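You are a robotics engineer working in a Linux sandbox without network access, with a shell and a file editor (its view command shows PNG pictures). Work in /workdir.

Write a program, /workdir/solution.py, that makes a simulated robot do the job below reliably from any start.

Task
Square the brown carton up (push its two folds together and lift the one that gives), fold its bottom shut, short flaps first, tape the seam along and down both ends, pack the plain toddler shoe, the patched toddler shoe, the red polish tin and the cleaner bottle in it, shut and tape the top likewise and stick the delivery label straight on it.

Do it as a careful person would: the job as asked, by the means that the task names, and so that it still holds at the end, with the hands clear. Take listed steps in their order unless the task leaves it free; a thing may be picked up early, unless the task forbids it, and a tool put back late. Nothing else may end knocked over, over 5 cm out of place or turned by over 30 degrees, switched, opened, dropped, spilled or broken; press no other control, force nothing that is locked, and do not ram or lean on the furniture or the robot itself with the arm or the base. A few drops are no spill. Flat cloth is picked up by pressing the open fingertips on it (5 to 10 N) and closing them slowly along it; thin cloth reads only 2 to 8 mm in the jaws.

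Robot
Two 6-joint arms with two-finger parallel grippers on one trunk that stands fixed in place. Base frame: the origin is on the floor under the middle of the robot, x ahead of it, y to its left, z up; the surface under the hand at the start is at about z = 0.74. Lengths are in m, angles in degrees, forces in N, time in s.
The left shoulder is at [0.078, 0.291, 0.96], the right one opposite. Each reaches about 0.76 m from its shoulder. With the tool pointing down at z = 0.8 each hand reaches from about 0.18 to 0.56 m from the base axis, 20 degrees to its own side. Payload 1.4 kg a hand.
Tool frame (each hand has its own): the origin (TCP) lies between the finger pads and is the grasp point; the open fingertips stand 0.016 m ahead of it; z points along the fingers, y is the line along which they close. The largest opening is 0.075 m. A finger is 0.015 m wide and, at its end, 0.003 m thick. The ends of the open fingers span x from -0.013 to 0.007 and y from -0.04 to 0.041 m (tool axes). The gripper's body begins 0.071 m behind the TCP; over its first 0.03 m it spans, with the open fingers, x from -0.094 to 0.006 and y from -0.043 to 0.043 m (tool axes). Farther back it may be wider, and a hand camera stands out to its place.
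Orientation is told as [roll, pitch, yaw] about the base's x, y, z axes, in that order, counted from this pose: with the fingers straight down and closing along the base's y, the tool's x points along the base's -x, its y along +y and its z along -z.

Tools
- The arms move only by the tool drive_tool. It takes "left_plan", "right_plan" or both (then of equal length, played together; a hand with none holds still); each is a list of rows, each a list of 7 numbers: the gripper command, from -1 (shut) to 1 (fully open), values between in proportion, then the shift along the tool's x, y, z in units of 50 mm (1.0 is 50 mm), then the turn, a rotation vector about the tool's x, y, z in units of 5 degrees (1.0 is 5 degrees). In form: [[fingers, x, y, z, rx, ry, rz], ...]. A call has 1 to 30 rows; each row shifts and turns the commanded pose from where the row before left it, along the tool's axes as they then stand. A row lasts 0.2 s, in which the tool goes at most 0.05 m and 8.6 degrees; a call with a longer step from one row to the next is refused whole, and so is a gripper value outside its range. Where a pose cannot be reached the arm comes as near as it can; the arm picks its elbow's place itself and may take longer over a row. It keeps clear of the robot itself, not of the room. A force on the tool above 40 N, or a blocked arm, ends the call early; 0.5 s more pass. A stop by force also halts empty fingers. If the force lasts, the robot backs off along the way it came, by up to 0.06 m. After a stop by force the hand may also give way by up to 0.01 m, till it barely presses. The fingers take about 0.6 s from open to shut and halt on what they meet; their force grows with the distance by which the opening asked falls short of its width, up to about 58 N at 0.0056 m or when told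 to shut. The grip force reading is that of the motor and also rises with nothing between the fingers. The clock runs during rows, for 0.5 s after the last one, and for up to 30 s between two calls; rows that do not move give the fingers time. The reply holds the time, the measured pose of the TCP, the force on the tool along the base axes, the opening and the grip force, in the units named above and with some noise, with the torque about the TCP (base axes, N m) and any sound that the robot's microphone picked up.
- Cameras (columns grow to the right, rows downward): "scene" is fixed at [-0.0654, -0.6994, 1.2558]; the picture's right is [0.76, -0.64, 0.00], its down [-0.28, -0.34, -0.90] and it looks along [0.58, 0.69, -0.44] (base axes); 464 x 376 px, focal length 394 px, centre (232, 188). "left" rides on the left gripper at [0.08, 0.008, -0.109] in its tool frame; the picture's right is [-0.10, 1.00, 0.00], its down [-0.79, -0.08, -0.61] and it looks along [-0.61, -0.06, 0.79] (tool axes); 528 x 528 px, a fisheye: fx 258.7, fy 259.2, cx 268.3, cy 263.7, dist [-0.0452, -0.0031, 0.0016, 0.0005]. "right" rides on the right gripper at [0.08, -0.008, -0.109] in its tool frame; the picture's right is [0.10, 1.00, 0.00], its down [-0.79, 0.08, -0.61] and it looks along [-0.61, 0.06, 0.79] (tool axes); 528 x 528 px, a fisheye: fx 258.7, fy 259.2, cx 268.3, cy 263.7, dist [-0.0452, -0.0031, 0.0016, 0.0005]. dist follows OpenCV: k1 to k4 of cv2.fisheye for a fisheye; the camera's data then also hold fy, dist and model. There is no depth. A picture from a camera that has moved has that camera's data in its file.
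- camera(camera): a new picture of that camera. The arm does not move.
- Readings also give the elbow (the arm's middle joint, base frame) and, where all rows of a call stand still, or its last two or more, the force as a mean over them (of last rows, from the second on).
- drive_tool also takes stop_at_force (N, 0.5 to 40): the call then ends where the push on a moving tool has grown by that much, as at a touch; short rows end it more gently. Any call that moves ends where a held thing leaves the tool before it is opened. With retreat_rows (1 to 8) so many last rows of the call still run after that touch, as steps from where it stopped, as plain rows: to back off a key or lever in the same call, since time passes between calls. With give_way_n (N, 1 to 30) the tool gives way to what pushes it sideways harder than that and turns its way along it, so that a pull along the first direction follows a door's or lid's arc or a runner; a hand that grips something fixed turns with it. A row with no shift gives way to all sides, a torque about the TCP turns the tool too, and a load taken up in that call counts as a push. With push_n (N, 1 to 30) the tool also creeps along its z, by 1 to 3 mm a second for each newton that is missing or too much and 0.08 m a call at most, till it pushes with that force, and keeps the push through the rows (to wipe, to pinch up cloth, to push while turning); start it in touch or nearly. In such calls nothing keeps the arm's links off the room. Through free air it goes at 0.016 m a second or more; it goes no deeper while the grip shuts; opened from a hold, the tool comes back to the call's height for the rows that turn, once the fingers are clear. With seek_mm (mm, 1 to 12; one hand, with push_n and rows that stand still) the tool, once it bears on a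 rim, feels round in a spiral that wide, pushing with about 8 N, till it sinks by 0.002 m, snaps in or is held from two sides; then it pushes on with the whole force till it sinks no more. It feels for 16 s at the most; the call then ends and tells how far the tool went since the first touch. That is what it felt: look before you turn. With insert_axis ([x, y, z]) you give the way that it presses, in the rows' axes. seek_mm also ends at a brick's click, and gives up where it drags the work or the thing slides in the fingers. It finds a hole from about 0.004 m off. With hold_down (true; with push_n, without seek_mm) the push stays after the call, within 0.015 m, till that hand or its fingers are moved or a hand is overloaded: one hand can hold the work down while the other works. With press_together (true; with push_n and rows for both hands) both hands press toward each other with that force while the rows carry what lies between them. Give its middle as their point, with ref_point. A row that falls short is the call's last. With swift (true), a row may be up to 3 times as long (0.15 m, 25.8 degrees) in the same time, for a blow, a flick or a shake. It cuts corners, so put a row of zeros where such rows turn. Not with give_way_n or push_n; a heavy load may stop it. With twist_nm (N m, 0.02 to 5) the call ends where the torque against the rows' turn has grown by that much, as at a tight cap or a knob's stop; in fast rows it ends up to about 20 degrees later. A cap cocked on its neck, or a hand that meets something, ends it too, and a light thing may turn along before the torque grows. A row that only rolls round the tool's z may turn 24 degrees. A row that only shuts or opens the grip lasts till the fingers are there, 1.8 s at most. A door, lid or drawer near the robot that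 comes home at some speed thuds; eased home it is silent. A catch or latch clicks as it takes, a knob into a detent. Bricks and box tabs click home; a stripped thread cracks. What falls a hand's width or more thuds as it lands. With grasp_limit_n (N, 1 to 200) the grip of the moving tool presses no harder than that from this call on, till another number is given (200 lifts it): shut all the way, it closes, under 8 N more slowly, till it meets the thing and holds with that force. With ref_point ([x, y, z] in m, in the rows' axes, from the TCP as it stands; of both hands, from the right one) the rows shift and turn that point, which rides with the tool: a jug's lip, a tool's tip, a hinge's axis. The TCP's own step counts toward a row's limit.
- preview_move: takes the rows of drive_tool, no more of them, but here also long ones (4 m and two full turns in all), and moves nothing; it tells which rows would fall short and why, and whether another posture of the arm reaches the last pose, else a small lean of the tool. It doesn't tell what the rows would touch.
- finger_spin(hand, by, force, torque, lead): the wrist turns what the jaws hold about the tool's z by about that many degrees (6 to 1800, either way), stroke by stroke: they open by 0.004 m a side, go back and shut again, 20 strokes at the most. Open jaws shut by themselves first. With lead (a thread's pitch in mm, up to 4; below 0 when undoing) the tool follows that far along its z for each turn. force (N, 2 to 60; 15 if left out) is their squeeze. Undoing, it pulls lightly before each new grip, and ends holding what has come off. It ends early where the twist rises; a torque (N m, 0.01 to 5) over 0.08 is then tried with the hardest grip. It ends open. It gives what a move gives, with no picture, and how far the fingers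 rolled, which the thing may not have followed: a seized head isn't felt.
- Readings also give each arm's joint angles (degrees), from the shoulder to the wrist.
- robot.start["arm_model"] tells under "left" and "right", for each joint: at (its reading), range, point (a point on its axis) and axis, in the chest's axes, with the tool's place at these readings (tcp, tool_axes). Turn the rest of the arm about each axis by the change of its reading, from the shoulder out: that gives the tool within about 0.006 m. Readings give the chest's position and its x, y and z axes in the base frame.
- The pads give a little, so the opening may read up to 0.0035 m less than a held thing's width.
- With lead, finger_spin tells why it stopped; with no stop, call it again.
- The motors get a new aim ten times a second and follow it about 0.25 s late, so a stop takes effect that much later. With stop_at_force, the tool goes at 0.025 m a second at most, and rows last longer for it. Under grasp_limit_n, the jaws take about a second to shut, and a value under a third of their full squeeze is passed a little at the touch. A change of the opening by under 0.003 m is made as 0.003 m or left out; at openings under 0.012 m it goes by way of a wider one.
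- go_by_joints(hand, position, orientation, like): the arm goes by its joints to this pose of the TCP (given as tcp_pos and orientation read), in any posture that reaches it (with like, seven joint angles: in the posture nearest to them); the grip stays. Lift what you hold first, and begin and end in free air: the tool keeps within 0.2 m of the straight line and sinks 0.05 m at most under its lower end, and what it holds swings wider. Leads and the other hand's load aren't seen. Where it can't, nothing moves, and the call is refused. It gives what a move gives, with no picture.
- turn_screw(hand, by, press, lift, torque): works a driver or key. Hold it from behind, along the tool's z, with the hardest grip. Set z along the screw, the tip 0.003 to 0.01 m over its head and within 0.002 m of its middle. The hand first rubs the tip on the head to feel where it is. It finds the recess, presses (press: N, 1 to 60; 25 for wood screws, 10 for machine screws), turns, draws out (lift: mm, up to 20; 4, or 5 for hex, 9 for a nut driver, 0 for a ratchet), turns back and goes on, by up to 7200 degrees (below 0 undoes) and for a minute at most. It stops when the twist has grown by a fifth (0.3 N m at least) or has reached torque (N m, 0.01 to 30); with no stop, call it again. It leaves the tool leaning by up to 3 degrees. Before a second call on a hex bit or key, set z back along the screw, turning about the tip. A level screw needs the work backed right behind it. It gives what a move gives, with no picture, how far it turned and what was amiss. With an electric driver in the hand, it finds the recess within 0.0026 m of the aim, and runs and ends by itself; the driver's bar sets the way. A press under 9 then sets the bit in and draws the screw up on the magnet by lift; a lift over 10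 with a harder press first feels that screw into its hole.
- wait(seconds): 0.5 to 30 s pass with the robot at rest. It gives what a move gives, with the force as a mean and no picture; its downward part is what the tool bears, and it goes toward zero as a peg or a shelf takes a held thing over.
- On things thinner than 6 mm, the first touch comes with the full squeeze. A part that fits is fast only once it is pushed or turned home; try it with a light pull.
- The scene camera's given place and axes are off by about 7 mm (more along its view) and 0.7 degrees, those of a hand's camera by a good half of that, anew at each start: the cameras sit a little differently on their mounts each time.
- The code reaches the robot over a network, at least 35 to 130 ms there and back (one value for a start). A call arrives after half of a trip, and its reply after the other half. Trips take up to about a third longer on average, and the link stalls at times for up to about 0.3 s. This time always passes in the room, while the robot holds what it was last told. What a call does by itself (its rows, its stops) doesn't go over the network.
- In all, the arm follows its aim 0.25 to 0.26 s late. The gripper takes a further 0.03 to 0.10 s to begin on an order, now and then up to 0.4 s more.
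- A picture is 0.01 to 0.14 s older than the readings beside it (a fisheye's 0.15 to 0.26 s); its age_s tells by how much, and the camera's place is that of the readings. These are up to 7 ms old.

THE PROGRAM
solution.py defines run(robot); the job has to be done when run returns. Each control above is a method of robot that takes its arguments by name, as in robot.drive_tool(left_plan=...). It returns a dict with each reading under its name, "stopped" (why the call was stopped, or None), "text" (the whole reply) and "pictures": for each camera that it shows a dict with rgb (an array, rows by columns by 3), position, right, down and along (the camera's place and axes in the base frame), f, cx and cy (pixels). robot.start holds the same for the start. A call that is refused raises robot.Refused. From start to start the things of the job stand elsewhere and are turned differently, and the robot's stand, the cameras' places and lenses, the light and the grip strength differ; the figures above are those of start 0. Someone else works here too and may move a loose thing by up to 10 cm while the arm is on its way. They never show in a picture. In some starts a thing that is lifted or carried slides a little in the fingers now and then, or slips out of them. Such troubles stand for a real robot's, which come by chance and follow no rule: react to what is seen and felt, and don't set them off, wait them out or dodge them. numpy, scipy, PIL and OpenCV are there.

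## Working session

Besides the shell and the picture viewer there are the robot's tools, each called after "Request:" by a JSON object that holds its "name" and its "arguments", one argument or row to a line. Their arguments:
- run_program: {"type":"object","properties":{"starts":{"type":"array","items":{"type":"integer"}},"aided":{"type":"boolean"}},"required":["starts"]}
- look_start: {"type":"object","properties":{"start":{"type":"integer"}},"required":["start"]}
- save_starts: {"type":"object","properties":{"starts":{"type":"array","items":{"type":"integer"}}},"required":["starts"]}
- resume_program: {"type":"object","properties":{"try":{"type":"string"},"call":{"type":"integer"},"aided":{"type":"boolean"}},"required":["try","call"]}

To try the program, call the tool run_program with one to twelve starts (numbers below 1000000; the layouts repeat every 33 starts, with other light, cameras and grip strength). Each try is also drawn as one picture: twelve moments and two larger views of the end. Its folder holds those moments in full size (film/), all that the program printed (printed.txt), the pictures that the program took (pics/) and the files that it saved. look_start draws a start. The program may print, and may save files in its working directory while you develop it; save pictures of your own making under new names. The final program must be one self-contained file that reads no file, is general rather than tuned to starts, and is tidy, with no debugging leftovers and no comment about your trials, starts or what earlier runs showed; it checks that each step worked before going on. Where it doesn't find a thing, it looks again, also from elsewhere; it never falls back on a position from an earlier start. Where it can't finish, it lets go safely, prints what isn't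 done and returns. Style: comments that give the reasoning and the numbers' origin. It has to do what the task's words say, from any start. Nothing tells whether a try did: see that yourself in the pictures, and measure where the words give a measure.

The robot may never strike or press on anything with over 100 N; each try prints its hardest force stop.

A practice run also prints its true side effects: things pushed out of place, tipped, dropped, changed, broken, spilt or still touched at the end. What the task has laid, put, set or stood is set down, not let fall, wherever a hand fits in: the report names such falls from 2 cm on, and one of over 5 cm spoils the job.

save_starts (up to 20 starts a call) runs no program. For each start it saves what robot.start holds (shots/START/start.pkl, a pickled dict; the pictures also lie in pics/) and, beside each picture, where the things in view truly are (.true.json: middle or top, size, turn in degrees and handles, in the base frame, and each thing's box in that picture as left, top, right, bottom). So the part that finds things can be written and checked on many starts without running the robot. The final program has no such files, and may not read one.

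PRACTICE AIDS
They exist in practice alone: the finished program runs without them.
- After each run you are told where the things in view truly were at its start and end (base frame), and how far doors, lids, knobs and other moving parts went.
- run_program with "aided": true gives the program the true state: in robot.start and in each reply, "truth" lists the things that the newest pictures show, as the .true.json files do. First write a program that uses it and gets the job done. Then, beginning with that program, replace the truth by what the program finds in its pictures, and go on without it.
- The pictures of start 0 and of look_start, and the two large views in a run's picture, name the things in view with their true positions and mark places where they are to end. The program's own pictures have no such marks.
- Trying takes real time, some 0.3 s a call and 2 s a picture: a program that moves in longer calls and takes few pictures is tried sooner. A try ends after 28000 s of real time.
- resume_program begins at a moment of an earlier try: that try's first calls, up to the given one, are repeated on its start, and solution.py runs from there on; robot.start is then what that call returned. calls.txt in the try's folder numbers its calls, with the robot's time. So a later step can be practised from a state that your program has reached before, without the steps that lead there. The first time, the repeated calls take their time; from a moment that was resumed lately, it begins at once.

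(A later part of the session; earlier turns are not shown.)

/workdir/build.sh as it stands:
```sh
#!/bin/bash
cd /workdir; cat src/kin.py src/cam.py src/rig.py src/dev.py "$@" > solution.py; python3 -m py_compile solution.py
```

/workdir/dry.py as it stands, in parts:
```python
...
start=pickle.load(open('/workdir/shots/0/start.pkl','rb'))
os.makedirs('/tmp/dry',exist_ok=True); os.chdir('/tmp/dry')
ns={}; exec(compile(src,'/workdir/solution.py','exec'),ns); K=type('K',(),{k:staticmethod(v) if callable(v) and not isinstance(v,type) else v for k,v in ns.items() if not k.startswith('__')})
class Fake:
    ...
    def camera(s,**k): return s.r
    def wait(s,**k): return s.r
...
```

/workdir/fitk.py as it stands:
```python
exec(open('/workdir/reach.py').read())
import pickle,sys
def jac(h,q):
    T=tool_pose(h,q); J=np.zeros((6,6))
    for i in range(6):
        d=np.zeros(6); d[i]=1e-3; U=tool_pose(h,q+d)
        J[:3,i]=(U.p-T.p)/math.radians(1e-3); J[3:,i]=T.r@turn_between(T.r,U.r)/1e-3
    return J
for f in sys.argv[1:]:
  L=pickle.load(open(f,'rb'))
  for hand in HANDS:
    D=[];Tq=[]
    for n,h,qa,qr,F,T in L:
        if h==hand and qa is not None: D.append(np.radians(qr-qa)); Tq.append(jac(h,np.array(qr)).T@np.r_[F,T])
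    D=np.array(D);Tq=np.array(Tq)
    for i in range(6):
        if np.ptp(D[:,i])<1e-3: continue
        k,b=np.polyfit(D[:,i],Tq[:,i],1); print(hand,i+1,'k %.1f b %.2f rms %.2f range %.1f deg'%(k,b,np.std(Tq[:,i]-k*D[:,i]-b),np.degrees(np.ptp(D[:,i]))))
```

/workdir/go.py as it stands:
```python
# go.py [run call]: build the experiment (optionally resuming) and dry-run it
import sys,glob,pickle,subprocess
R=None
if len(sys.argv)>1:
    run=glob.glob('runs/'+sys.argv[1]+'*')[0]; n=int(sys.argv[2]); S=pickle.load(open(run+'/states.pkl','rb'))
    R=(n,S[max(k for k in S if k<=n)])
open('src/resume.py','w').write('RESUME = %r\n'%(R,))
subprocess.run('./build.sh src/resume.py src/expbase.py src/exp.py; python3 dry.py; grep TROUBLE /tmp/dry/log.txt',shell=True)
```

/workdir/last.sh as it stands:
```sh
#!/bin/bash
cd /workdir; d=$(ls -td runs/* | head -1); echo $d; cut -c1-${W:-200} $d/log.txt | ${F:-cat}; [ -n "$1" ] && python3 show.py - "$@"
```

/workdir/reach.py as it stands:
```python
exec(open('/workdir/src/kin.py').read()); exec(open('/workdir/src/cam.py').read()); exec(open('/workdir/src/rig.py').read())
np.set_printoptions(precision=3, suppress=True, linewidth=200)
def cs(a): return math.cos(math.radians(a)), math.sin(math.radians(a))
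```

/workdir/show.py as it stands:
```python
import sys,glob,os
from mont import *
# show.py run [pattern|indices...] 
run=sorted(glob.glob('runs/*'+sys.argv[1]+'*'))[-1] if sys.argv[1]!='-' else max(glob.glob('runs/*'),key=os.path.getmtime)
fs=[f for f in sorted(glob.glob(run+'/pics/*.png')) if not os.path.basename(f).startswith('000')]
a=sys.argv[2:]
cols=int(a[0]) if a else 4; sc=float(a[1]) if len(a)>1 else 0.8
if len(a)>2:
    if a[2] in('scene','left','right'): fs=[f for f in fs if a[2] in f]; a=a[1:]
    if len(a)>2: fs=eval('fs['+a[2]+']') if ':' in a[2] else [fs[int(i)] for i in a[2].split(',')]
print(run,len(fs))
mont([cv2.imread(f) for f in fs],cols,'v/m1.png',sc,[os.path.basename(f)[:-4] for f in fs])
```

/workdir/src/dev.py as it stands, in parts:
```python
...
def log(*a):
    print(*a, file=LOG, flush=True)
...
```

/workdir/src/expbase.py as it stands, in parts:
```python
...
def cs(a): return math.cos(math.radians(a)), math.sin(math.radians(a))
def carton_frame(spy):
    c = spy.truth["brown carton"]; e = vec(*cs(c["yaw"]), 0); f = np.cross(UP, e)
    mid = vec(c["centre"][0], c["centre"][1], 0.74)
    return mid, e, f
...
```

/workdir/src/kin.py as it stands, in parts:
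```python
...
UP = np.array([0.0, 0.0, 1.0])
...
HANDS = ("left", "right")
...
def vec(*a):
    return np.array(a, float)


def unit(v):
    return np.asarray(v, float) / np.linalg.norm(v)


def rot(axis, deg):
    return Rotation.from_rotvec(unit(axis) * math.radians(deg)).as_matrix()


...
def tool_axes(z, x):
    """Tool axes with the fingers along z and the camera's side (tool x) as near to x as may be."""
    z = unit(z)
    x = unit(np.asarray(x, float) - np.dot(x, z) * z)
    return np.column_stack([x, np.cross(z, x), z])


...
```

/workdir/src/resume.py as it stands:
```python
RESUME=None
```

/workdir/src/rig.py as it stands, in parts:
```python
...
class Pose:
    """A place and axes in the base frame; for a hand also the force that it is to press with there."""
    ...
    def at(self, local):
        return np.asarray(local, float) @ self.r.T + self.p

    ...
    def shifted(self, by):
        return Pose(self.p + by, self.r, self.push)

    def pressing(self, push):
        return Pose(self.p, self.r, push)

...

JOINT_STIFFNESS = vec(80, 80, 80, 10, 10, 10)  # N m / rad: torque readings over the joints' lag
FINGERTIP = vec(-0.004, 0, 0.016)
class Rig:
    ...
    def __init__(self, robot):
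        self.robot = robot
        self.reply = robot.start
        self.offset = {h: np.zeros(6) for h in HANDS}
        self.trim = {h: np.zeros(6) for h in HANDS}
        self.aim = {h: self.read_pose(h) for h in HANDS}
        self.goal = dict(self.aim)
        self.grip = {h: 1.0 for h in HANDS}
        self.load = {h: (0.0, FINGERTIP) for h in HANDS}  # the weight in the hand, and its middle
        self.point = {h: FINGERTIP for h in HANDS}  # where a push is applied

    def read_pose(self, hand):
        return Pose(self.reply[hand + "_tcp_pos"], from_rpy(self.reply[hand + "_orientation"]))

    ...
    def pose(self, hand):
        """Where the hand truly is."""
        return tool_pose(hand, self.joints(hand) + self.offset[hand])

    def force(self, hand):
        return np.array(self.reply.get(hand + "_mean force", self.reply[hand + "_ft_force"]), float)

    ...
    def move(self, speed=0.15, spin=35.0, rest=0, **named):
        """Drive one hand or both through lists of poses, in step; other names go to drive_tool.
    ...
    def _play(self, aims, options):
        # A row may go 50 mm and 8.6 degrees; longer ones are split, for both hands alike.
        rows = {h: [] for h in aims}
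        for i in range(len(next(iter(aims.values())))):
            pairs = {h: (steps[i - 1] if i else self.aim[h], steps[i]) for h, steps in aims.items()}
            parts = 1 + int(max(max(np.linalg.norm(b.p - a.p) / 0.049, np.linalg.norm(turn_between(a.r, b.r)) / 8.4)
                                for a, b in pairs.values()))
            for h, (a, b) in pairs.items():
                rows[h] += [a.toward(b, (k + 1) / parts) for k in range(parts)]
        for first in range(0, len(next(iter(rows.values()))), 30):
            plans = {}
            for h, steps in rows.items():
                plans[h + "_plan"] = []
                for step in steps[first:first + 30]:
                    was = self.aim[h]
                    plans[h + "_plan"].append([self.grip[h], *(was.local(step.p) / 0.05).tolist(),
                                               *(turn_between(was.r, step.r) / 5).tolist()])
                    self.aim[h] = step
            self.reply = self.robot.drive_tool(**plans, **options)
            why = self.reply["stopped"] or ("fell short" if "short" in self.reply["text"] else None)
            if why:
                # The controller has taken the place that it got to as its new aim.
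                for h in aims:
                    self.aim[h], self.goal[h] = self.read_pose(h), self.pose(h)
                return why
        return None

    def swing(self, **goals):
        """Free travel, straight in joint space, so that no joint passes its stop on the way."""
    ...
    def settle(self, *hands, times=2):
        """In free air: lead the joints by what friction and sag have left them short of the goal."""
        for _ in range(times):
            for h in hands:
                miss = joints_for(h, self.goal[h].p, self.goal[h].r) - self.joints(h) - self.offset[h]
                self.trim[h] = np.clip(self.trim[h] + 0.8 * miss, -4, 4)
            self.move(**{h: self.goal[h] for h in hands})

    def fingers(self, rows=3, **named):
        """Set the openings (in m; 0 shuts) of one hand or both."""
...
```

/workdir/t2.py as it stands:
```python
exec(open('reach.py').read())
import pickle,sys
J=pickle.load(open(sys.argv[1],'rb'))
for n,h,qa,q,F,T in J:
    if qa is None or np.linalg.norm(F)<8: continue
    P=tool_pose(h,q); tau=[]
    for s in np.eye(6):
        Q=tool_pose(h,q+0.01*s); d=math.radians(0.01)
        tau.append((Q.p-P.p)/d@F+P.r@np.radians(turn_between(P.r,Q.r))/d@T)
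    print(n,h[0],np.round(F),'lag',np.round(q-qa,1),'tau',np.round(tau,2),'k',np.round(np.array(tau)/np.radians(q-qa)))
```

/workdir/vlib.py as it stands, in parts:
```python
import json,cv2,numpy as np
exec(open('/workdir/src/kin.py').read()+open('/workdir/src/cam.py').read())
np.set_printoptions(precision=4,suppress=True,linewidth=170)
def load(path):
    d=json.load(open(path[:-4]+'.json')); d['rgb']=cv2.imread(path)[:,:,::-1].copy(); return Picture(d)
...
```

```bash
cd /workdir && ls runs/*/jlog.pkl; python3 fitk.py runs/019_start0/jlog.pkl; python3 t2.py runs/019_start0/jlog.pkl | head -12; python3 t2.py runs/021_start0/jlog.pkl;  python3 t2.py runs/022_start0/jlog.pkl
```

```text
runs/019_start0/jlog.pkl
runs/020_start0/jlog.pkl
runs/021_start0/jlog.pkl
runs/022_start0/jlog.pkl
left 1 k -81.5 b 0.13 rms 0.11 range 0.1 deg
left 2 k 131.3 b -11.30 rms 0.13 range 0.1 deg
left 3 k -1.3 b -4.70 rms 0.22 range 0.4 deg
left 4 k 42.9 b -0.00 rms 0.09 range 0.6 deg
left 5 k 1.9 b -0.01 rms 0.04 range 0.2 deg
left 6 k -8.1 b 0.06 rms 0.02 range 0.3 deg
right 1 k -3.7 b -0.11 rms 0.48 range 1.0 deg
right 2 k 5.3 b 0.73 rms 1.48 range 4.7 deg
right 3 k 57.9 b 1.09 rms 1.09 range 3.4 deg
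right 4 k 12.4 b 1.02 rms 0.55 range 8.4 deg
right 5 k -1.3 b -0.02 rms 0.33 range 1.9 deg
right 6 k 4.3 b 0.09 rms 0.25 range 13.5 deg
1 l [-10.   8.  31.] lag [ 0.1 -0.6  0.   1.2  0.1  0.4] tau [  0.11 -12.62  -4.05   1.06  -0.04   0.04] k [   79.  1149. -5494.    51.   -35.     6.]
2 l [-8.  8. 31.] lag [ 0.1 -0.6 -0.1  1.1  0.1  0.4] tau [ -0.24 -12.83  -4.55   0.8    0.07  -0.04] k [-168. 1169. 4519.   42.   63.   -6.]
3 l [-8.  7. 31.] lag [ 0.1 -0.6 -0.1  1.   0.1  0.3] tau [  0.03 -12.92  -4.73   0.66  -0.02  -0.04] k [  18. 1177. 4700.   38.  -13.   -7.]
4 l [-8.  7. 30.] lag [ 0.1 -0.6 -0.1  1.   0.1  0.3] tau [ -0.22 -12.44  -4.49   0.7    0.04   0.02] k [-154. 1133. 4457.   41.   35.    3.]
5 l [-7.  6. 31.] lag [ 0.1 -0.6 -0.1  0.9  0.1  0.3] tau [  0.25 -12.85  -5.04   0.38  -0.09   0.06] k [ 179. 1171. 5000.   25.  -81.   11.]
6 l [-8.  7. 31.] lag [ 0.1 -0.6 -0.1  0.8  0.1  0.3] tau [  0.05 -12.63  -4.65   0.61  -0.03   0.02] k [  35. 1151. 4619.   44.  -27.    4.]
7 l [-7.  7. 31.] lag [ 0.1 -0.6 -0.1  0.8  0.1  0.3] tau [ -0.11 -12.75  -4.8    0.53   0.05  -0.01] k [ -77. 1162. 4761.   38.   45.   -1.]
8 l [-8.  7. 30.] lag [ 0.1 -0.6 -0.1  0.8  0.1  0.3] tau [ -0.1  -12.65  -4.69   0.57   0.02   0.05] k [ -73. 1152. 4658.   42.   19.    9.]
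10 l [-7.  6. 31.] lag [ 0.1 -0.6 -0.1  0.8  0.2  0.3] tau [  0.05 -12.77  -4.86   0.49  -0.02   0.02] k [  36. 1163. 4825.   35.   -5.    3.]
11 l [-8.  6. 30.] lag [ 0.1 -0.6 -0.1  0.7  0.2  0.3] tau [  0.11 -12.64  -4.69   0.58  -0.04   0.01] k [  74. 1151. 4654.   49.  -14.    3.]
12 l [-8.  6. 30.] lag [ 0.1 -0.6 -0.1  0.7  0.2  0.3] tau [  0.13 -12.64  -4.76   0.51  -0.03   0.05] k [  88. 1151. 4721.   43.   -9.    9.]
14 l [-7.  6. 31.] lag [ 0.1 -0.6 -0.1  0.7  0.2  0.3] tau [  0.01 -12.79  -4.91   0.44  -0.02   0.01] k [   8. 1165. 4877.   37.   -8.    2.]
1 r [-1.  2. 17.] lag [-0.3 -0.2 -0.1 -4.5  1.4 -1.4] tau [ 0.85 -4.95 -5.17 -0.85  0.48 -0.18] k [-153. 1477. 2496.   11.   19.    7.]
2 r [-4.  5. 21.] lag [-0.  -0.3 -0.3 -4.   1.6 -0.7] tau [ 1.84 -6.06 -5.91 -0.52  0.35 -0.05] k [-2246.  1094.  1255.     7.    13.     4.]
4 r [ 0. -1. 11.] lag [-0.6  0.3 -0.1 -0.9  0.2 -0.3] tau [-0.41 -3.64 -3.31 -0.51  0.24 -0.03] k [  42. -710. 2002.   31.   58.    6.]
5 r [-0. -2. 16.] lag [-0.6  0.2 -0.2 -1.4  1.3 -0.3] tau [-0.48 -5.21 -4.49 -0.36  0.56 -0.07] k [   49. -1517.  1047.    15.    24.    13.]
```

```bash
cd /workdir && python3 - <<'E'
s=open('src/rig.py').read()
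s=s.replace("vec(80, 80, 80, 10, 10, 10)","vec(300, 1000, 1000, 13, 16, 11)")
s=s.replace('''                for h in aims:
                    self.aim[h], self.goal[h] = self.read_pose(h), self.pose(h)
''','''                self.aim = {h: self.read_pose(h) for h in HANDS}
                self.goal.update({h: self.pose(h) for h in aims})
''')
s=s.replace("# The controller has taken the place that it got to as its new aim.","# The controller has taken the places that both hands got to as their new aims.")
open('src/rig.py','w').write(s)
E
cat > src/exp.py <<'E'
def touch(rig, h, way, dist, N=8):
    rig.move(speed=0.008, stop_at_force=N, **{h: rig.goal[h].shifted(way*dist)})
    log("touch", h, rig.pose(h).at(FINGERTIP))
def poke(p, inward, lean):
    """closed fingertips: lowest corner on p, body leaning away from inward"""
    z = -UP*cs(lean)[0] + inward*cs(lean)[1]
    R = tool_axes(z, -np.cross(UP, inward)*np.sign(np.cross(UP, inward)[0]))
    return Pose(p - R@FINGERTIP + UP*0.003*abs(cs(lean)[1]), R)
def exp(spy, rig):
    mid, e, f = carton_frame(spy)
    A, B, C = mid-0.12*e, mid+0.12*e, mid+0.29*e
    rig.fingers(left=0, right=0)
    rig.swing(left=poke(A-0.012*e+0.06*UP, e, 35), right=poke(C+0.02*e+0.06*UP, -e, 0))
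    rig.move(speed=0.06, left=poke(A-0.012*e+0.012*UP, e, 35), right=poke(C+0.02*e+0.012*UP, -e, 0)); rig.settle("left", "right")
    touch(rig, "left", -UP, 0.025); zl = rig.pose("left").at(FINGERTIP)[2]-0.0017-0.74
    touch(rig, "right", -UP, 0.025); zr = rig.pose("right").at(FINGERTIP)[2]-0.74
    rig.move(speed=0.02, left=[poke(A-0.012*e+(zl+0.002)*UP, e, 35), poke(A+0.0*e+(zl+0.002)*UP, e, 35), poke(A+0.0*e+(zl+0.0005)*UP, e, 35)], right=poke(C+0.02*e+(zr+0.004)*UP, -e, 0), rest=2)
    spy.camera(camera="scene")
    def R(th, N, extra=0):
        c = B + 0.17*(e*cs(th)[0]+UP*cs(th)[1]); d = unit(c-A); lean = math.degrees(math.asin(d[2]))
        z = -UP*cs(lean)[0] + e*cs(lean)[1]
        return poke(c + (0.008+extra)*d + z*min(0.012, 0.002+th*0.001) + zr*UP, -e, -lean).pressing(-N*d)
    for th, N in ((2, 0), (2, 5), (8, 5), (14, 5), (14, 8), (14, 11), (14, 14), (20, 14), (25, 10), (35, 7), (50, 6), (70, 5), (90, 5)):
        rig.move(speed=0.04, right=R(th, N), rest=2); log("   ", th, N, spy.now.get("brown carton",{}).get("tilt"))
    spy.camera(camera="scene")
    spy.wait(seconds=30)
    spy.camera(camera="scene")
    for th, N in ((80, 3), (60, 2), (40, 1), (20, 0), (10, 0)):
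        rig.move(speed=0.06, right=R(th, N), rest=2)
    spy.camera(camera="scene")
E
python3 go.py
```

```text
Traceback (most recent call last):
  File "/workdir/dry.py", line 24, in <module>
    f=Fake(); ns['run'](f); print('dry ok',f.n)
              ~~~~~~~~~^^^
  File "/workdir/solution.py", line 408, in run
    try: exp(*start0(robot))
         ~~~^^^^^^^^^^^^^^^^
  File "/workdir/solution.py", line 443, in exp
    mid, e, f = carton_frame(spy)
                ~~~~~~~~~~~~^^^^^
  File "/workdir/solution.py", line 412, in carton_frame
    c = spy.truth["brown carton"]; e = vec(*cs(c["yaw"]), 0); f = np.cross(UP, e)
        ~~~~~~~~~^^^^^^^^^^^^^^^^
KeyError: 'brown carton'
```

```bash
cd /workdir && python3 - <<'E'
s=open('dry.py').read()
s=s.replace("os.makedirs(","import json\nstart['truth']=sum([ (lambda j: j if isinstance(j,list) else j.get('things',[]))(json.load(open(f))) for f in glob.glob('/workdir/shots/0/**/*.true.json',recursive=True)],[])\nos.makedirs(",1)
open('dry.py','w').write(s)
E
python3 go.py
```

```text
Traceback (most recent call last):
  File "/workdir/dry.py", line 26, in <module>
    f=Fake(); ns['run'](f); print('dry ok',f.n)
              ~~~~~~~~~^^^
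  File "/workdir/solution.py", line 408, in run
    try: exp(*start0(robot))
         ~~~^^^^^^^^^^^^^^^^
  File "/workdir/solution.py", line 443, in exp
    mid, e, f = carton_frame(spy)
                ~~~~~~~~~~~~^^^^^
  File "/workdir/solution.py", line 412, in carton_frame
    c = spy.truth["brown carton"]; e = vec(*cs(c["yaw"]), 0); f = np.cross(UP, e)
        ~~~~~~~~~^^^^^^^^^^^^^^^^
KeyError: 'brown carton'
```

```bash
cd /workdir && ls shots/0 shots/0/*/ ; cat dumptrue.py; head -c 700 shots/0/pics/*scene.true.json
```

```text
shots/0:
pics
start.pkl

shots/0/pics/:
000_left.json
000_left.png
000_left.true.json
000_right.json
000_right.png
000_right.true.json
000_scene.json
000_scene.png
000_scene.true.json
import json,sys,glob
def things(s):
    T={}
    for c in ['scene','left','right']:
        for t in json.load(open(f'shots/{s}/pics/000_{c}.true.json'))['things']:
            T.setdefault(t['name'],t)
    return T
if __name__=='__main__':
    for s in map(int,sys.argv[1:]):
        print('---',s)
        for n,t in sorted(things(s).items()):
            print(n,{k:v for k,v in t.items() if k not in('name','box')})
{"time_s": 0.0, "things": [{"name": "plain toddler shoe", "centre": [0.385, 0.166, 0.761], "size": [0.055, 0.144, 0.042], "yaw": -88.0, "tilt": 0, "foot_top_z": [0.74, 0.782], "box": [128, 184, 174, 208]}, {"name": "brown carton inside", "top": [0.426, -0.129, 0.828], "size": [0.228, 0.158], "yaw": -95.0}, {"name": "patched toddler shoe", "centre": [0.385, 0.074, 0.761], "size": [0.055, 0.144, 0.042], "yaw": -91.0, "tilt": 0, "foot_top_z": [0.74, 0.782], "box": [142, 195, 193, 222]}, {"name": "red polish tin", "centre": [0.431, 0.267, 0.752], "size": [0.058, 0.058, 0.024], "yaw": 167.0, "tilt": 0, "foot_top_z": [0.74, 0.764], "box": [137, 170, 156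, 186]}, {"name": "cleaner bottle", "centre":
```

```bash
cd /workdir && python3 - <<'E'
s=open('src/expbase.py').read()
s=s.replace('''    c = spy.truth["brown carton"]; e = vec(*cs(c["yaw"]), 0); f = np.cross(UP, e)
    mid = vec(c["centre"][0], c["centre"][1], 0.74)''','''    c = spy.truth["inside"]; e = vec(*cs(c["yaw"]), 0); f = np.cross(UP, e)
    mid = vec(c["top"][0], c["top"][1], 0.74) + 0.049*f''')
open('src/expbase.py','w').write(s)
E
python3 go.py
```

```text
dry ok 26
```

Request:
{"name": "run_program", "arguments": {
  "starts": [0],
  "aided": true
}}

```text
start 0: the program ran to its end; ended at 35 s after 21 calls; force stops 0; side effects: parcel back is still touched; parcel left is still touched; picture: runs/023_start0/film.png
truly, at the start (base frame, m): plain toddler shoe middle [0.385, 0.166, 0.761], turned -88.0 degrees; brown carton inside top [0.426, -0.129, 0.828], turned -95.0 degrees; patched toddler shoe middle [0.385, 0.074, 0.761], turned -91.0 degrees; red polish tin middle [0.431, 0.267, 0.752], turned 167.0 degrees; cleaner bottle middle [0.687, 0.007, 0.784], turned 69.0 degrees; delivery label middle [0.565, 0.185, 0.815], turned -90.0 degrees; brown carton left bottom flap middle [0.384, -0.089, 0.749], turned to 0.0 degrees (shut 90.0, open 0.0); brown carton front bottom flap middle [0.377, -0.124, 0.742], turned to 0.0 degrees (shut 90.0, open 0.0); brown carton left wall middle [0.479, -0.098, 0.749], turned to 2.0 degrees (shut 90.0, open 0.0); brown carton back bottom flap middle [0.361, -0.293, 0.752], turned to 0.0 degrees (shut 90.0, open 0.0); brown carton right bottom flap middle [0.362, -0.328, 0.745], turned to -0.0 degrees (shut 90.0, open 0.0); label feeder middle [0.591, 0.185, 0.777], turned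 -90.0 degrees; brown carton back wall middle [0.459, -0.302, 0.752], turned to 178.0 degrees (shut 90.0, open 0.0); brown carton left top flap middle [0.573, -0.107, 0.749], turned to 0.0 degrees (shut 90.0, open 0.0); brown carton right wall middle [0.456, -0.337, 0.745], turned to 2.0 degrees (shut 90.0, open 0.0); brown carton front top flap middle [0.574, -0.142, 0.742], turned to 0.0 degrees (shut 90.0, open 0.0)
truly, at the end (base frame, m): brown carton middle [0.475, -0.123, 0.742], turned -94.0 degrees; plain toddler shoe middle [0.385, 0.166, 0.761], turned -88.0 degrees; brown carton inside top [0.426, -0.119, 0.829], turned -94.0 degrees; patched toddler shoe middle [0.385, 0.074, 0.761], turned -91.0 degrees; red polish tin middle [0.431, 0.267, 0.752], turned 167.0 degrees; cleaner bottle middle [0.687, 0.007, 0.784], turned 69.0 degrees; delivery label middle [0.565, 0.185, 0.815], turned -90.0 degrees; brown carton left wall middle [0.482, -0.036, 0.823], turned to 66.2 degrees (shut 90.0, open 0.0); brown carton right wall middle [0.463, -0.278, 0.821], turned to 66.2 degrees (shut 90.0, open 0.0); brown carton left top flap middle [0.577, -0.043, 0.823], turned to 0.0 degrees (shut 90.0, open 0.0); brown carton back wall middle [0.47, -0.192, 0.901], turned to 113.8 degrees (shut 90.0, open 0.0); brown carton right top flap middle [0.558, -0.286, 0.82], turned to -0.0 degrees (shut 90.0, open 0.0); brown carton left bottom flap middle [0.387, -0.029, 0.823], turned to 0.0 degrees (shut 90.0, open 0.0); brown carton right bottom flap middle [0.369, -0.271, 0.82], turned to -0.0 degrees (shut 90.0, open 0.0); brown carton back top flap middle [0.569, -0.199, 0.901], turned to 0.0 degrees (shut 90.0, open 0.0); brown carton front top flap middle [0.574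, -0.13, 0.742], turned to 0.0 degrees (shut 90.0, open 0.0)
truly, parts that move: brown carton left bottom flap turns from 90 (shut) to 0 (open) degrees: 0 at the start, 0 to 0 on the way, 0 at the end; brown carton front bottom flap turns from 90 (shut) to 0 (open) degrees: 0 at the start, 0 to 0 on the way, 0 at the end; brown carton left wall turns from 90 (shut) to 0 (open) degrees: 2 at the start, 2 to 66.2 on the way, 66.2 at the end; brown carton back bottom flap turns from 90 (shut) to 0 (open) degrees: 0 at the start, 0 to 0 on the way, 0 at the end; brown carton right bottom flap turns from 90 (shut) to 0 (open) degrees: -0 at the start, -0 to -0 on the way, -0 at the end; brown carton back wall turns from 90 (shut) to 0 (open) degrees: 178 at the start, 113.8 to 178 on the way, 113.8 at the end; brown carton left top flap turns from 90 (shut) to 0 (open) degrees: 0 at the start, 0 to 0 on the way, 0 at the end; brown carton right wall turns from 90 (shut) to 0 (open) degrees: 2 at the start, 2 to 66.2 on the way, 66.2 at the end
```

```bash
cd /workdir && sed -i 's/^#!\/bin\/bash/#!\/bin\/bash/' last.sh && W=170 ./last.sh 5 0.8 scene | sed 's/stops so far.*hardest at//'
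```

```text
runs/023_start0
#1 t2 L[0.295, 0.16, 1.003] F[-1, 0, 0] o0 e[0, 0, 0] R[0.26, -0.085, 1.004] F[-1, 0, -1] o0 e[0, 0, 0]  lew=2 riw=2
#2 t5 L[0.488, 0.009, 0.819] F[-6, 1, 0] o0 e[-1, 2, 2] R[0.454, -0.438, 0.816] F[5, -2, -2] o0 e[-1, 3, -1]  lew=2 riw=2
#3 t6 L[0.488, 0.007, 0.772] F[-1, 0, 1] o0 e[-1, -1, 3] R[0.456, -0.439, 0.77] F[-3, 2, 2] o0 e[1, 1, 2]  lew=2 riw=2
#4 t7 L[0.489, 0.007, 0.768] F[-8, 3, 2] o0 e[-1, -1, 1] R[0.455, -0.44, 0.768] F[-2, 2, 1] o0 e[1, 1, 1]  lew=2 riw=2
#5 t8 L[0.49, 0.008, 0.768] F[-8, 2, 2] o0 e[0, 0, 0] R[0.453, -0.441, 0.766] F[4, 0, -2] o0 e[0, 2, -1]  lew=2 riw=2
#6 t10 L[0.49, 0.007, 0.756] F[3, -2, 1] o0 e[-1, -1, 13] stopped in row 10 (left hand): the force on the tool changed by as much as was asked; the commanded pose now l  
touch left [ 0.4868 -0.002   0.7407]
#7 t14 R[0.454, -0.442, 0.756] F[-1, 0, 1] o0 e[1, 0, 13] stopped in row 13 (right hand): the force on the tool changed by as much as was asked; the commanded pose now   
touch right [ 0.4475 -0.4433  0.7396]
#8 t16 L[0.489, -0.002, 0.756] F[-5, 2, 1] o0 e[-1, 2, 1] R[0.454, -0.443, 0.757] F[3, 0, -2] o0 e[0, -1, -2]  lew=2 riw=2
#9 cam scene  lew=2 riw=2
#10 t17 R[0.455, -0.434, 0.756] F[4, -3, 1] o0 e[0, -4, -1]  lew=2 riw=2
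    2 0 None
#11 t19 R[0.454, -0.422, 0.756] F[5, -4, 0] o0 e[0, -7, -1]  lew=2 riw=2
    2 5 None
#12 t20 R[0.454, -0.419, 0.766] F[1, -3, -2] o0 e[0, -5, -3]  lew=2 riw=2
    8 5 None
#13 t22 R[0.455, -0.417, 0.783] F[-1, -2, -2] o0 e[0, -7, -1]  lew=2 riw=2
    14 5 None
#14 t23 R[0.455, -0.416, 0.785] F[-3, -4, 0] o0 e[1, -13, 0]  lew=2 riw=2
    14 8 None
#15 t24 R[0.454, -0.414, 0.784] F[2, -8, -1] o0 e[0, -19, 0]  lew=2 riw=2
    14 11 None
#16 t26 R[0.454, -0.412, 0.784] F[-1, -7, 0] o0 e[0, -26, -1]  lew=2 riw=2
    14 14 None
#17 t27 R[0.456, -0.409, 0.8] F[-1, -10, -1] o0 e[1, -28, -1]  lew=2 riw=2
    20 14 None
#18 t29 R[0.457, -0.408, 0.813] F[0, -8, -1] o0 e[0, -21, -1]  lew=2 riw=2
    25 10 None
#19 t30 R[0.458, -0.4, 0.842] F[0, -8, -1] o0 e[-1, -22, 3]  lew=2 riw=2
    35 7 None
#20 t33 R[0.46, -0.385, 0.881] F[-1, -13, 2] o0 e[-3, -35, 10]  lew=2 riw=2
    50 6 None
#21 t35 R[0.466, -0.311, 0.904] F[-5, -4, 2] o0 e[-2, -11, 5]  lew=66.2 riw=66.2
    70 5 None
TROUBLE the right hand cannot reach [ 0.459 -0.264  0.918] [ 15.5891  54.1187  46.7085  87.9505 117.5257  26.496 ]
runs/023_start0 1
```

View /workdir/runs/023_start0/film.png

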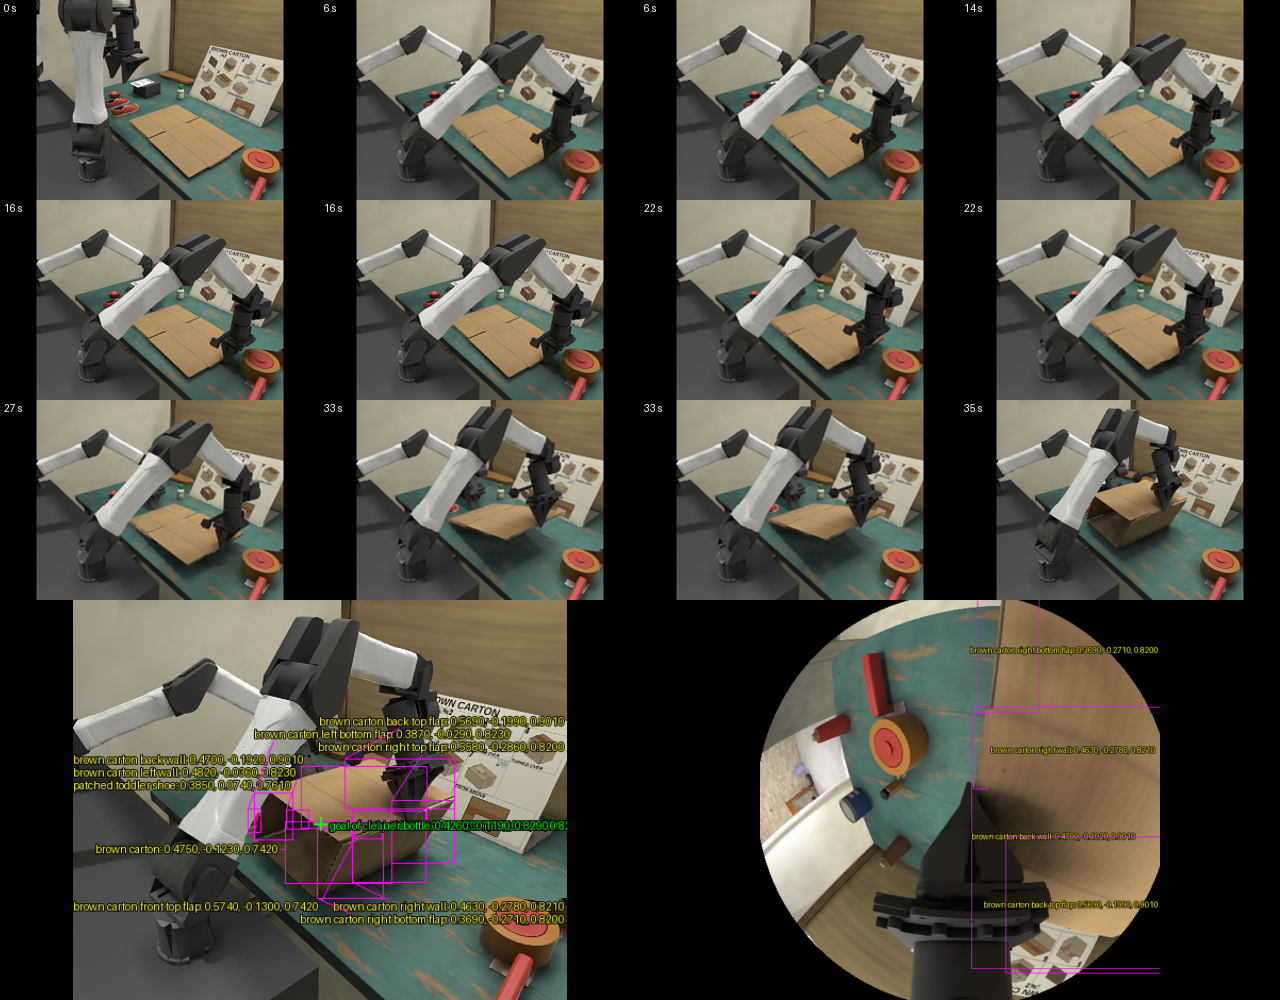

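```bash
cd /workdir && python3 - <<'E'
s=open('src/expbase.py').read()
s+='''def touch(rig, h, way, dist, N=8):
    rig.move(speed=0.008, stop_at_force=N, **{h: rig.goal[h].shifted(way*dist)})
    log("touch", h, rig.pose(h).at(FINGERTIP))
def poke(p, inward, lean, ahead=0):
    """closed fingertips: lowest corner on p, body leaning away from inward"""
    z = -UP*cs(lean)[0] + inward*cs(lean)[1]
    R = tool_axes(z, -np.cross(UP, inward)*np.sign(np.cross(UP, inward)[0])) @ rot([0,1,0], -ahead)
    return Pose(p - R@FINGERTIP + UP*0.003*abs(cs(lean)[1]), R)
'''
open('src/expbase.py','w').write(s)
E
cat > src/exp.py <<'E'
def exp(spy, rig):
    mid = vec(0.475,-0.123,0.74); e = vec(*cs(-94),0)
    A, B, C = mid-0.12*e, mid+0.12*e, mid+0.29*e
    def R(th, N, extra=0):
        c = B + 0.17*(e*cs(th)[0]+UP*cs(th)[1]); d = unit(c-A); lean = math.degrees(math.asin(d[2]))*0.7
        z = -UP*cs(lean)[0] + e*cs(lean)[1]
        return poke(c + (0.008+extra)*d + z*0.012, -e, -lean, 15).pressing(-N*d)
    for hold in (0, 30, 90):
        for th, N in ((70, 4), (80, 4), (90, 4)):
            rig.move(speed=0.06, right=R(th, N), rest=2)
        for k in range(hold//30): spy.wait(seconds=30)
        rig.move(speed=0.06, right=[R(th, N) for th, N in ((80, 3), (60, 2), (40, 1), (20, 0), (15, 0))]+[R(15,0,0.02)], rest=4)
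        spy.wait(seconds=10); log("released after", hold)
        rig.move(speed=0.06, right=[R(30,0,0.02), R(40, 2), R(55, 3)])
E
python3 go.py 023 21
```

```text
dry ok 15
```

Request:
{"name": "resume_program", "arguments": {
  "try": "runs/023_start0",
  "call": 21,
  "aided": true
}}

```text
start 0: the program ran to its end; ended at 229 s after 22 calls; force stops 0; side effects: parcel is still touched; picture: runs/024_start0/film.png
truly, at the start (base frame, m): plain toddler shoe middle [0.385, 0.166, 0.761], turned -88.0 degrees; brown carton inside top [0.426, -0.129, 0.828], turned -95.0 degrees; patched toddler shoe middle [0.385, 0.074, 0.761], turned -91.0 degrees; red polish tin middle [0.431, 0.267, 0.752], turned 167.0 degrees; cleaner bottle middle [0.687, 0.007, 0.784], turned 69.0 degrees; delivery label middle [0.565, 0.185, 0.815], turned -90.0 degrees; brown carton left bottom flap middle [0.384, -0.089, 0.749], turned to 0.0 degrees (shut 90.0, open 0.0); brown carton front bottom flap middle [0.377, -0.124, 0.742], turned to 0.0 degrees (shut 90.0, open 0.0); brown carton left wall middle [0.479, -0.098, 0.749], turned to 2.0 degrees (shut 90.0, open 0.0); brown carton back bottom flap middle [0.361, -0.293, 0.752], turned to 0.0 degrees (shut 90.0, open 0.0); brown carton right bottom flap middle [0.362, -0.328, 0.745], turned to -0.0 degrees (shut 90.0, open 0.0); label feeder middle [0.591, 0.185, 0.777], turned -90.0 degrees; brown carton back wall middle [0.459, -0.302, 0.752], turned to 178.0 degrees (shut 90.0, open 0.0); brown carton left top flap middle [0.573, -0.107, 0.749], turned to 0.0 degrees (shut 90.0, open 0.0); brown carton right wall middle [0.456, -0.337, 0.745], turned to 2.0 degrees (shut 90.0, open 0.0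); brown carton front top flap middle [0.574, -0.142, 0.742], turned to 0.0 degrees (shut 90.0, open 0.0)
truly, at the end (base frame, m): brown carton middle [0.475, -0.123, 0.742], turned -95.0 degrees; plain toddler shoe middle [0.385, 0.166, 0.761], turned -88.0 degrees; brown carton inside top [0.425, -0.119, 0.828], turned -95.0 degrees; patched toddler shoe middle [0.385, 0.074, 0.761], turned -91.0 degrees; red polish tin middle [0.431, 0.267, 0.752], turned 167.0 degrees; cleaner bottle middle [0.687, 0.007, 0.784], turned 69.0 degrees; delivery label middle [0.565, 0.185, 0.815], turned -90.0 degrees; brown carton left wall middle [0.478, -0.087, 0.76], turned to 9.5 degrees (shut 90.0, open 0.0); brown carton back wall middle [0.461, -0.29, 0.774], turned to 170.5 degrees (shut 90.0, open 0.0); brown carton right wall middle [0.458, -0.327, 0.756], turned to 9.5 degrees (shut 90.0, open 0.0); brown carton left top flap middle [0.572, -0.095, 0.76], turned to 0.0 degrees (shut 90.0, open 0.0); brown carton left bottom flap middle [0.383, -0.079, 0.76], turned to 0.0 degrees (shut 90.0, open 0.0); brown carton back top flap middle [0.56, -0.298, 0.774], turned to 0.0 degrees (shut 90.0, open 0.0); brown carton back bottom flap middle [0.363, -0.282, 0.774], turned to 0.0 degrees (shut 90.0, open 0.0); brown carton right top flap middle [0.553, -0.334, 0.756], turned to -0.0 degrees (shut 90.0, open 0.0); brown carton right bottom flap middle [0.363, -0.319, 0.756], turned to -0.0 degrees (shut 90.0, open 0.0)
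truly, parts that move: brown carton left bottom flap turns from 90 (shut) to 0 (open) degrees: 0 at the start, 0 to 0 on the way, 0 at the end; brown carton front bottom flap turns from 90 (shut) to 0 (open) degrees: 0 at the start, 0 to 0 on the way, 0 at the end; brown carton left wall turns from 90 (shut) to 0 (open) degrees: 2 at the start, 2 to 87.9 on the way, 9.5 at the end; brown carton back bottom flap turns from 90 (shut) to 0 (open) degrees: 0 at the start, 0 to 0 on the way, 0 at the end; brown carton right bottom flap turns from 90 (shut) to 0 (open) degrees: -0 at the start, -0 to -0 on the way, -0 at the end; brown carton back wall turns from 90 (shut) to 0 (open) degrees: 178 at the start, 92.1 to 178 on the way, 170.5 at the end; brown carton left top flap turns from 90 (shut) to 0 (open) degrees: 0 at the start, 0 to 0 on the way, 0 at the end; brown carton right wall turns from 90 (shut) to 0 (open) degrees: 2 at the start, 2 to 87.9 on the way, 9.5 at the end
```

```bash
cd /workdir && W=170 ./last.sh | sed 's/stops so far.*hardest at//'
```

```text
runs/024_start0
#22 t37 R[0.465, -0.308, 0.909] F[4, -2, 5] o0 e[-1, -15, 5]  lew=66.9 riw=66.9
#23 t38 R[0.466, -0.277, 0.918] F[-4, -5, 4] o0 e[-1, -14, 7]  lew=77.8 riw=77.7
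#24 t40 R[0.468, -0.247, 0.922] F[-4, -5, 6] o0 e[-1, -15, 9]  lew=87.9 riw=87.9
#25 t46 R[0.455, -0.434, 0.792] F[-3, 2, 1] o0 e[-1, -1, 0]  lew=17 riw=17
#26 t56 L[0.49, 0.001, 0.756] F[1, 3, 3] o0 e[0, 5, 1] R[0.455, -0.434, 0.792] F[-2, 1, 0] o0 e[0, -1, 0]  lew=17 riw=17
released after 0
#27 t59 R[0.46, -0.336, 0.882] F[-1, -1, -2] o0 e[-1, 0, -2]  lew=17 riw=17
#28 t61 R[0.465, -0.292, 0.904] F[-3, 0, 0] o0 e[0, 0, 0]  lew=17 riw=17
#29 t62 R[0.468, -0.264, 0.911] F[-4, -1, -2] o0 e[0, -1, 0]  lew=17 riw=17
#30 t64 R[0.469, -0.232, 0.913] F[-4, -2, 0] o0 e[-1, 0, 0]  lew=17 riw=17
#31 t94 L[0.49, 0.0, 0.756] F[1, 3, 3] o0 e[0, 4, 1] R[0.469, -0.232, 0.913] F[0, -1, 1] o0 e[0, 0, -1]  lew=17 riw=17
#32 t100 R[0.455, -0.436, 0.791] F[-3, 1, 2] o0 e[0, -2, 0]  lew=11.5 riw=11.5
#33 t111 L[0.49, 0.0, 0.756] F[0, 3, 3] o0 e[0, 4, 1] R[0.455, -0.436, 0.791] F[-1, 1, 1] o0 e[0, -2, -1]  lew=11.5 riw=11.5
released after 30
#34 t114 R[0.462, -0.338, 0.882] F[-1, 0, -2] o0 e[0, -2, -2]  lew=11.5 riw=11.5
#35 t115 R[0.466, -0.294, 0.904] F[-4, -2, -2] o0 e[0, -2, 0]  lew=11.5 riw=11.5
#36 t117 R[0.468, -0.264, 0.911] F[-4, -3, -1] o0 e[0, -1, 0]  lew=11.5 riw=11.5
#37 t119 R[0.469, -0.232, 0.914] F[-6, -2, -1] o0 e[-1, 0, 1]  lew=11.5 riw=11.5
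#38 t149 L[0.49, -0.0, 0.756] F[0, 3, 2] o0 e[0, 4, 1] R[0.469, -0.232, 0.914] F[-1, 0, 0] o0 e[-1, 0, 1]  lew=11.5 riw=11.5
#39 t180 L[0.49, -0.0, 0.756] F[0, 2, 2] o0 e[0, 4, 1] R[0.469, -0.232, 0.914] F[-2, 0, 0] o0 e[-1, 0, 1]  lew=11.5 riw=11.5
#40 t210 L[0.49, -0.0, 0.756] F[1, 2, 2] o0 e[0, 3, 1] R[0.469, -0.233, 0.914] F[1, 0, 0] o0 e[-1, -1, 0]  lew=11.5 riw=11.5
#41 t216 R[0.456, -0.436, 0.792] F[-4, 2, 1] o0 e[0, -2, 0]  lew=9.5 riw=9.5
#42 t226 L[0.49, -0.0, 0.756] F[0, 3, 2] o0 e[0, 3, 0] R[0.456, -0.436, 0.792] F[-3, 1, 1] o0 e[0, -2, 0]  lew=9.5 riw=9.5
released after 90
#43 t229 R[0.462, -0.335, 0.883] F[0, 0, -2] o0 e[0, 1, -2]  lew=9.5 riw=9.5
```

```bash
cd /workdir && cat > src/exp.py <<'E'
def exp(spy, rig):
    mid = vec(0.475,-0.123,0.74); e = vec(*cs(-94),0)
    A, B, C = mid-0.12*e, mid+0.12*e, mid+0.29*e
    def R(th, N, extra=0):
        c = B + 0.17*(e*cs(th)[0]+UP*cs(th)[1]); d = unit(c-A); lean = math.degrees(math.asin(d[2]))*0.7
        z = -UP*cs(lean)[0] + e*cs(lean)[1]
        return poke(c + (0.008+extra)*d + z*0.012, -e, -lean, 15).pressing(-N*d)
    th_now = lambda: spy.truth["left wall"]["now"]
    for hold, top in ((0, 90), (60, 90), (0, 110)):
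        rig.move(speed=0.06, right=R(top, 4), rest=2)
        for k in range(hold//30): spy.wait(seconds=30)
        for x in (0.01, 0.025, 0.05): rig.move(speed=0.03, right=R(top, 0, x), rest=2)
        spy.wait(seconds=10); log("released after", hold, top)
        t = th_now()
        spy.verbose = False
        rig.move(speed=0.1, right=[R(a, 0, 0.05) for a in np.linspace(top, t, 5)]+[R(t, 0, 0)])
        spy.verbose = True
        rig.move(speed=0.05, right=[R(t, 6, -0.004)]+[R(a, 6, -0.004) for a in np.linspace(t, 80, 5)[1:]])
E
python3 go.py 024 24
```

```text
dry ok 18
```

Request:
{"name": "resume_program", "arguments": {
  "try": "runs/024_start0",
  "call": 24,
  "aided": true
}}

```text
start 0: the program ran to its end; ended at 173 s after 23 calls; force stops 0; side effects: parcel right is still touched; parcel left is still touched; picture: runs/025_start0/film.png
truly, at the start (base frame, m): plain toddler shoe middle [0.385, 0.166, 0.761], turned -88.0 degrees; brown carton inside top [0.426, -0.129, 0.828], turned -95.0 degrees; patched toddler shoe middle [0.385, 0.074, 0.761], turned -91.0 degrees; red polish tin middle [0.431, 0.267, 0.752], turned 167.0 degrees; cleaner bottle middle [0.687, 0.007, 0.784], turned 69.0 degrees; delivery label middle [0.565, 0.185, 0.815], turned -90.0 degrees; brown carton left bottom flap middle [0.384, -0.089, 0.749], turned to 0.0 degrees (shut 90.0, open 0.0); brown carton front bottom flap middle [0.377, -0.124, 0.742], turned to 0.0 degrees (shut 90.0, open 0.0); brown carton left wall middle [0.479, -0.098, 0.749], turned to 2.0 degrees (shut 90.0, open 0.0); brown carton back bottom flap middle [0.361, -0.293, 0.752], turned to 0.0 degrees (shut 90.0, open 0.0); brown carton right bottom flap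 middle [0.362, -0.328, 0.745], turned to -0.0 degrees (shut 90.0, open 0.0); label feeder middle [0.591, 0.185, 0.777], turned -90.0 degrees; brown carton back wall middle [0.459, -0.302, 0.752], turned to 178.0 degrees (shut 90.0, open 0.0); brown carton left top flap middle [0.573, -0.107, 0.749], turned to 0.0 degrees (shut 90.0, open 0.0); brown carton right wall middle [0.456, -0.337, 0.745], turned to 2.0 degrees (shut 90.0, open 0.0); brown carton front top flap middle [0.574, -0.142, 0.742], turned to 0.0 degrees (shut 90.0, open 0.0)
truly, at the end (base frame, m): brown carton middle [0.47, -0.125, 0.742], turned -96.0 degrees; plain toddler shoe middle [0.385, 0.166, 0.761], turned -88.0 degrees; brown carton inside top [0.421, -0.12, 0.829], turned -96.0 degrees; patched toddler shoe middle [0.385, 0.074, 0.761], turned -91.0 degrees; delivery label middle [0.565, 0.185, 0.815], turned -90.0 degrees; brown carton left wall middle [0.482, -0.016, 0.829], turned to 81.6 degrees (shut 90.0, open 0.0); brown carton right wall middle [0.456, -0.259, 0.827], turned to 81.6 degrees (shut 90.0, open 0.0); brown carton left top flap middle [0.576, -0.028, 0.829], turned to 1.3 degrees (shut 90.0, open 0.0); brown carton back wall middle [0.468, -0.15, 0.914], turned to 98.4 degrees (shut 90.0, open 0.0); brown carton right top flap middle [0.55, -0.269, 0.827], turned to 0.0 degrees (shut 90.0, open 0.0); brown carton left bottom flap middle [0.388, -0.006, 0.829], turned to 0.0 degrees (shut 90.0, open 0.0); brown carton right bottom flap middle [0.362, -0.248, 0.827], turned to 0.0 degrees (shut 90.0, open 0.0); brown carton back top flap middle [0.566, -0.161, 0.914], turned to 0.1 degrees (shut 90.0, open 0.0); brown carton front top flap middle [0.569, -0.135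, 0.743], turned to 0.6 degrees (shut 90.0, open 0.0); brown carton back bottom flap middle [0.369, -0.14, 0.914], turned to 0.0 degrees (shut 90.0, open 0.0); brown carton front bottom flap middle [0.372, -0.114, 0.743], turned to 0.6 degrees (shut 90.0, open 0.0)
truly, parts that move: brown carton left bottom flap turns from 90 (shut) to 0 (open) degrees: 0 at the start, 0 to 0 on the way, 0 at the end; brown carton front bottom flap turns from 90 (shut) to 0 (open) degrees: 0 at the start, 0 to 0.6 on the way, 0.6 at the end; brown carton left wall turns from 90 (shut) to 0 (open) degrees: 2 at the start, 2 to 121.4 on the way, 81.6 at the end; brown carton back bottom flap turns from 90 (shut) to 0 (open) degrees: 0 at the start, 0 to 0 on the way, 0 at the end; brown carton right bottom flap turns from 90 (shut) to 0 (open) degrees: -0 at the start, -0 to -0 on the way, 0 at the end; brown carton back wall turns from 90 (shut) to 0 (open) degrees: 178 at the start, 58.6 to 178 on the way, 98.4 at the end; brown carton left top flap turns from 90 (shut) to 0 (open) degrees: 0 at the start, 0 to 2.6 on the way, 1.3 at the end; brown carton right wall turns from 90 (shut) to 0 (open) degrees: 2 at the start, 2 to 121.4 on the way, 81.6 at the end
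```

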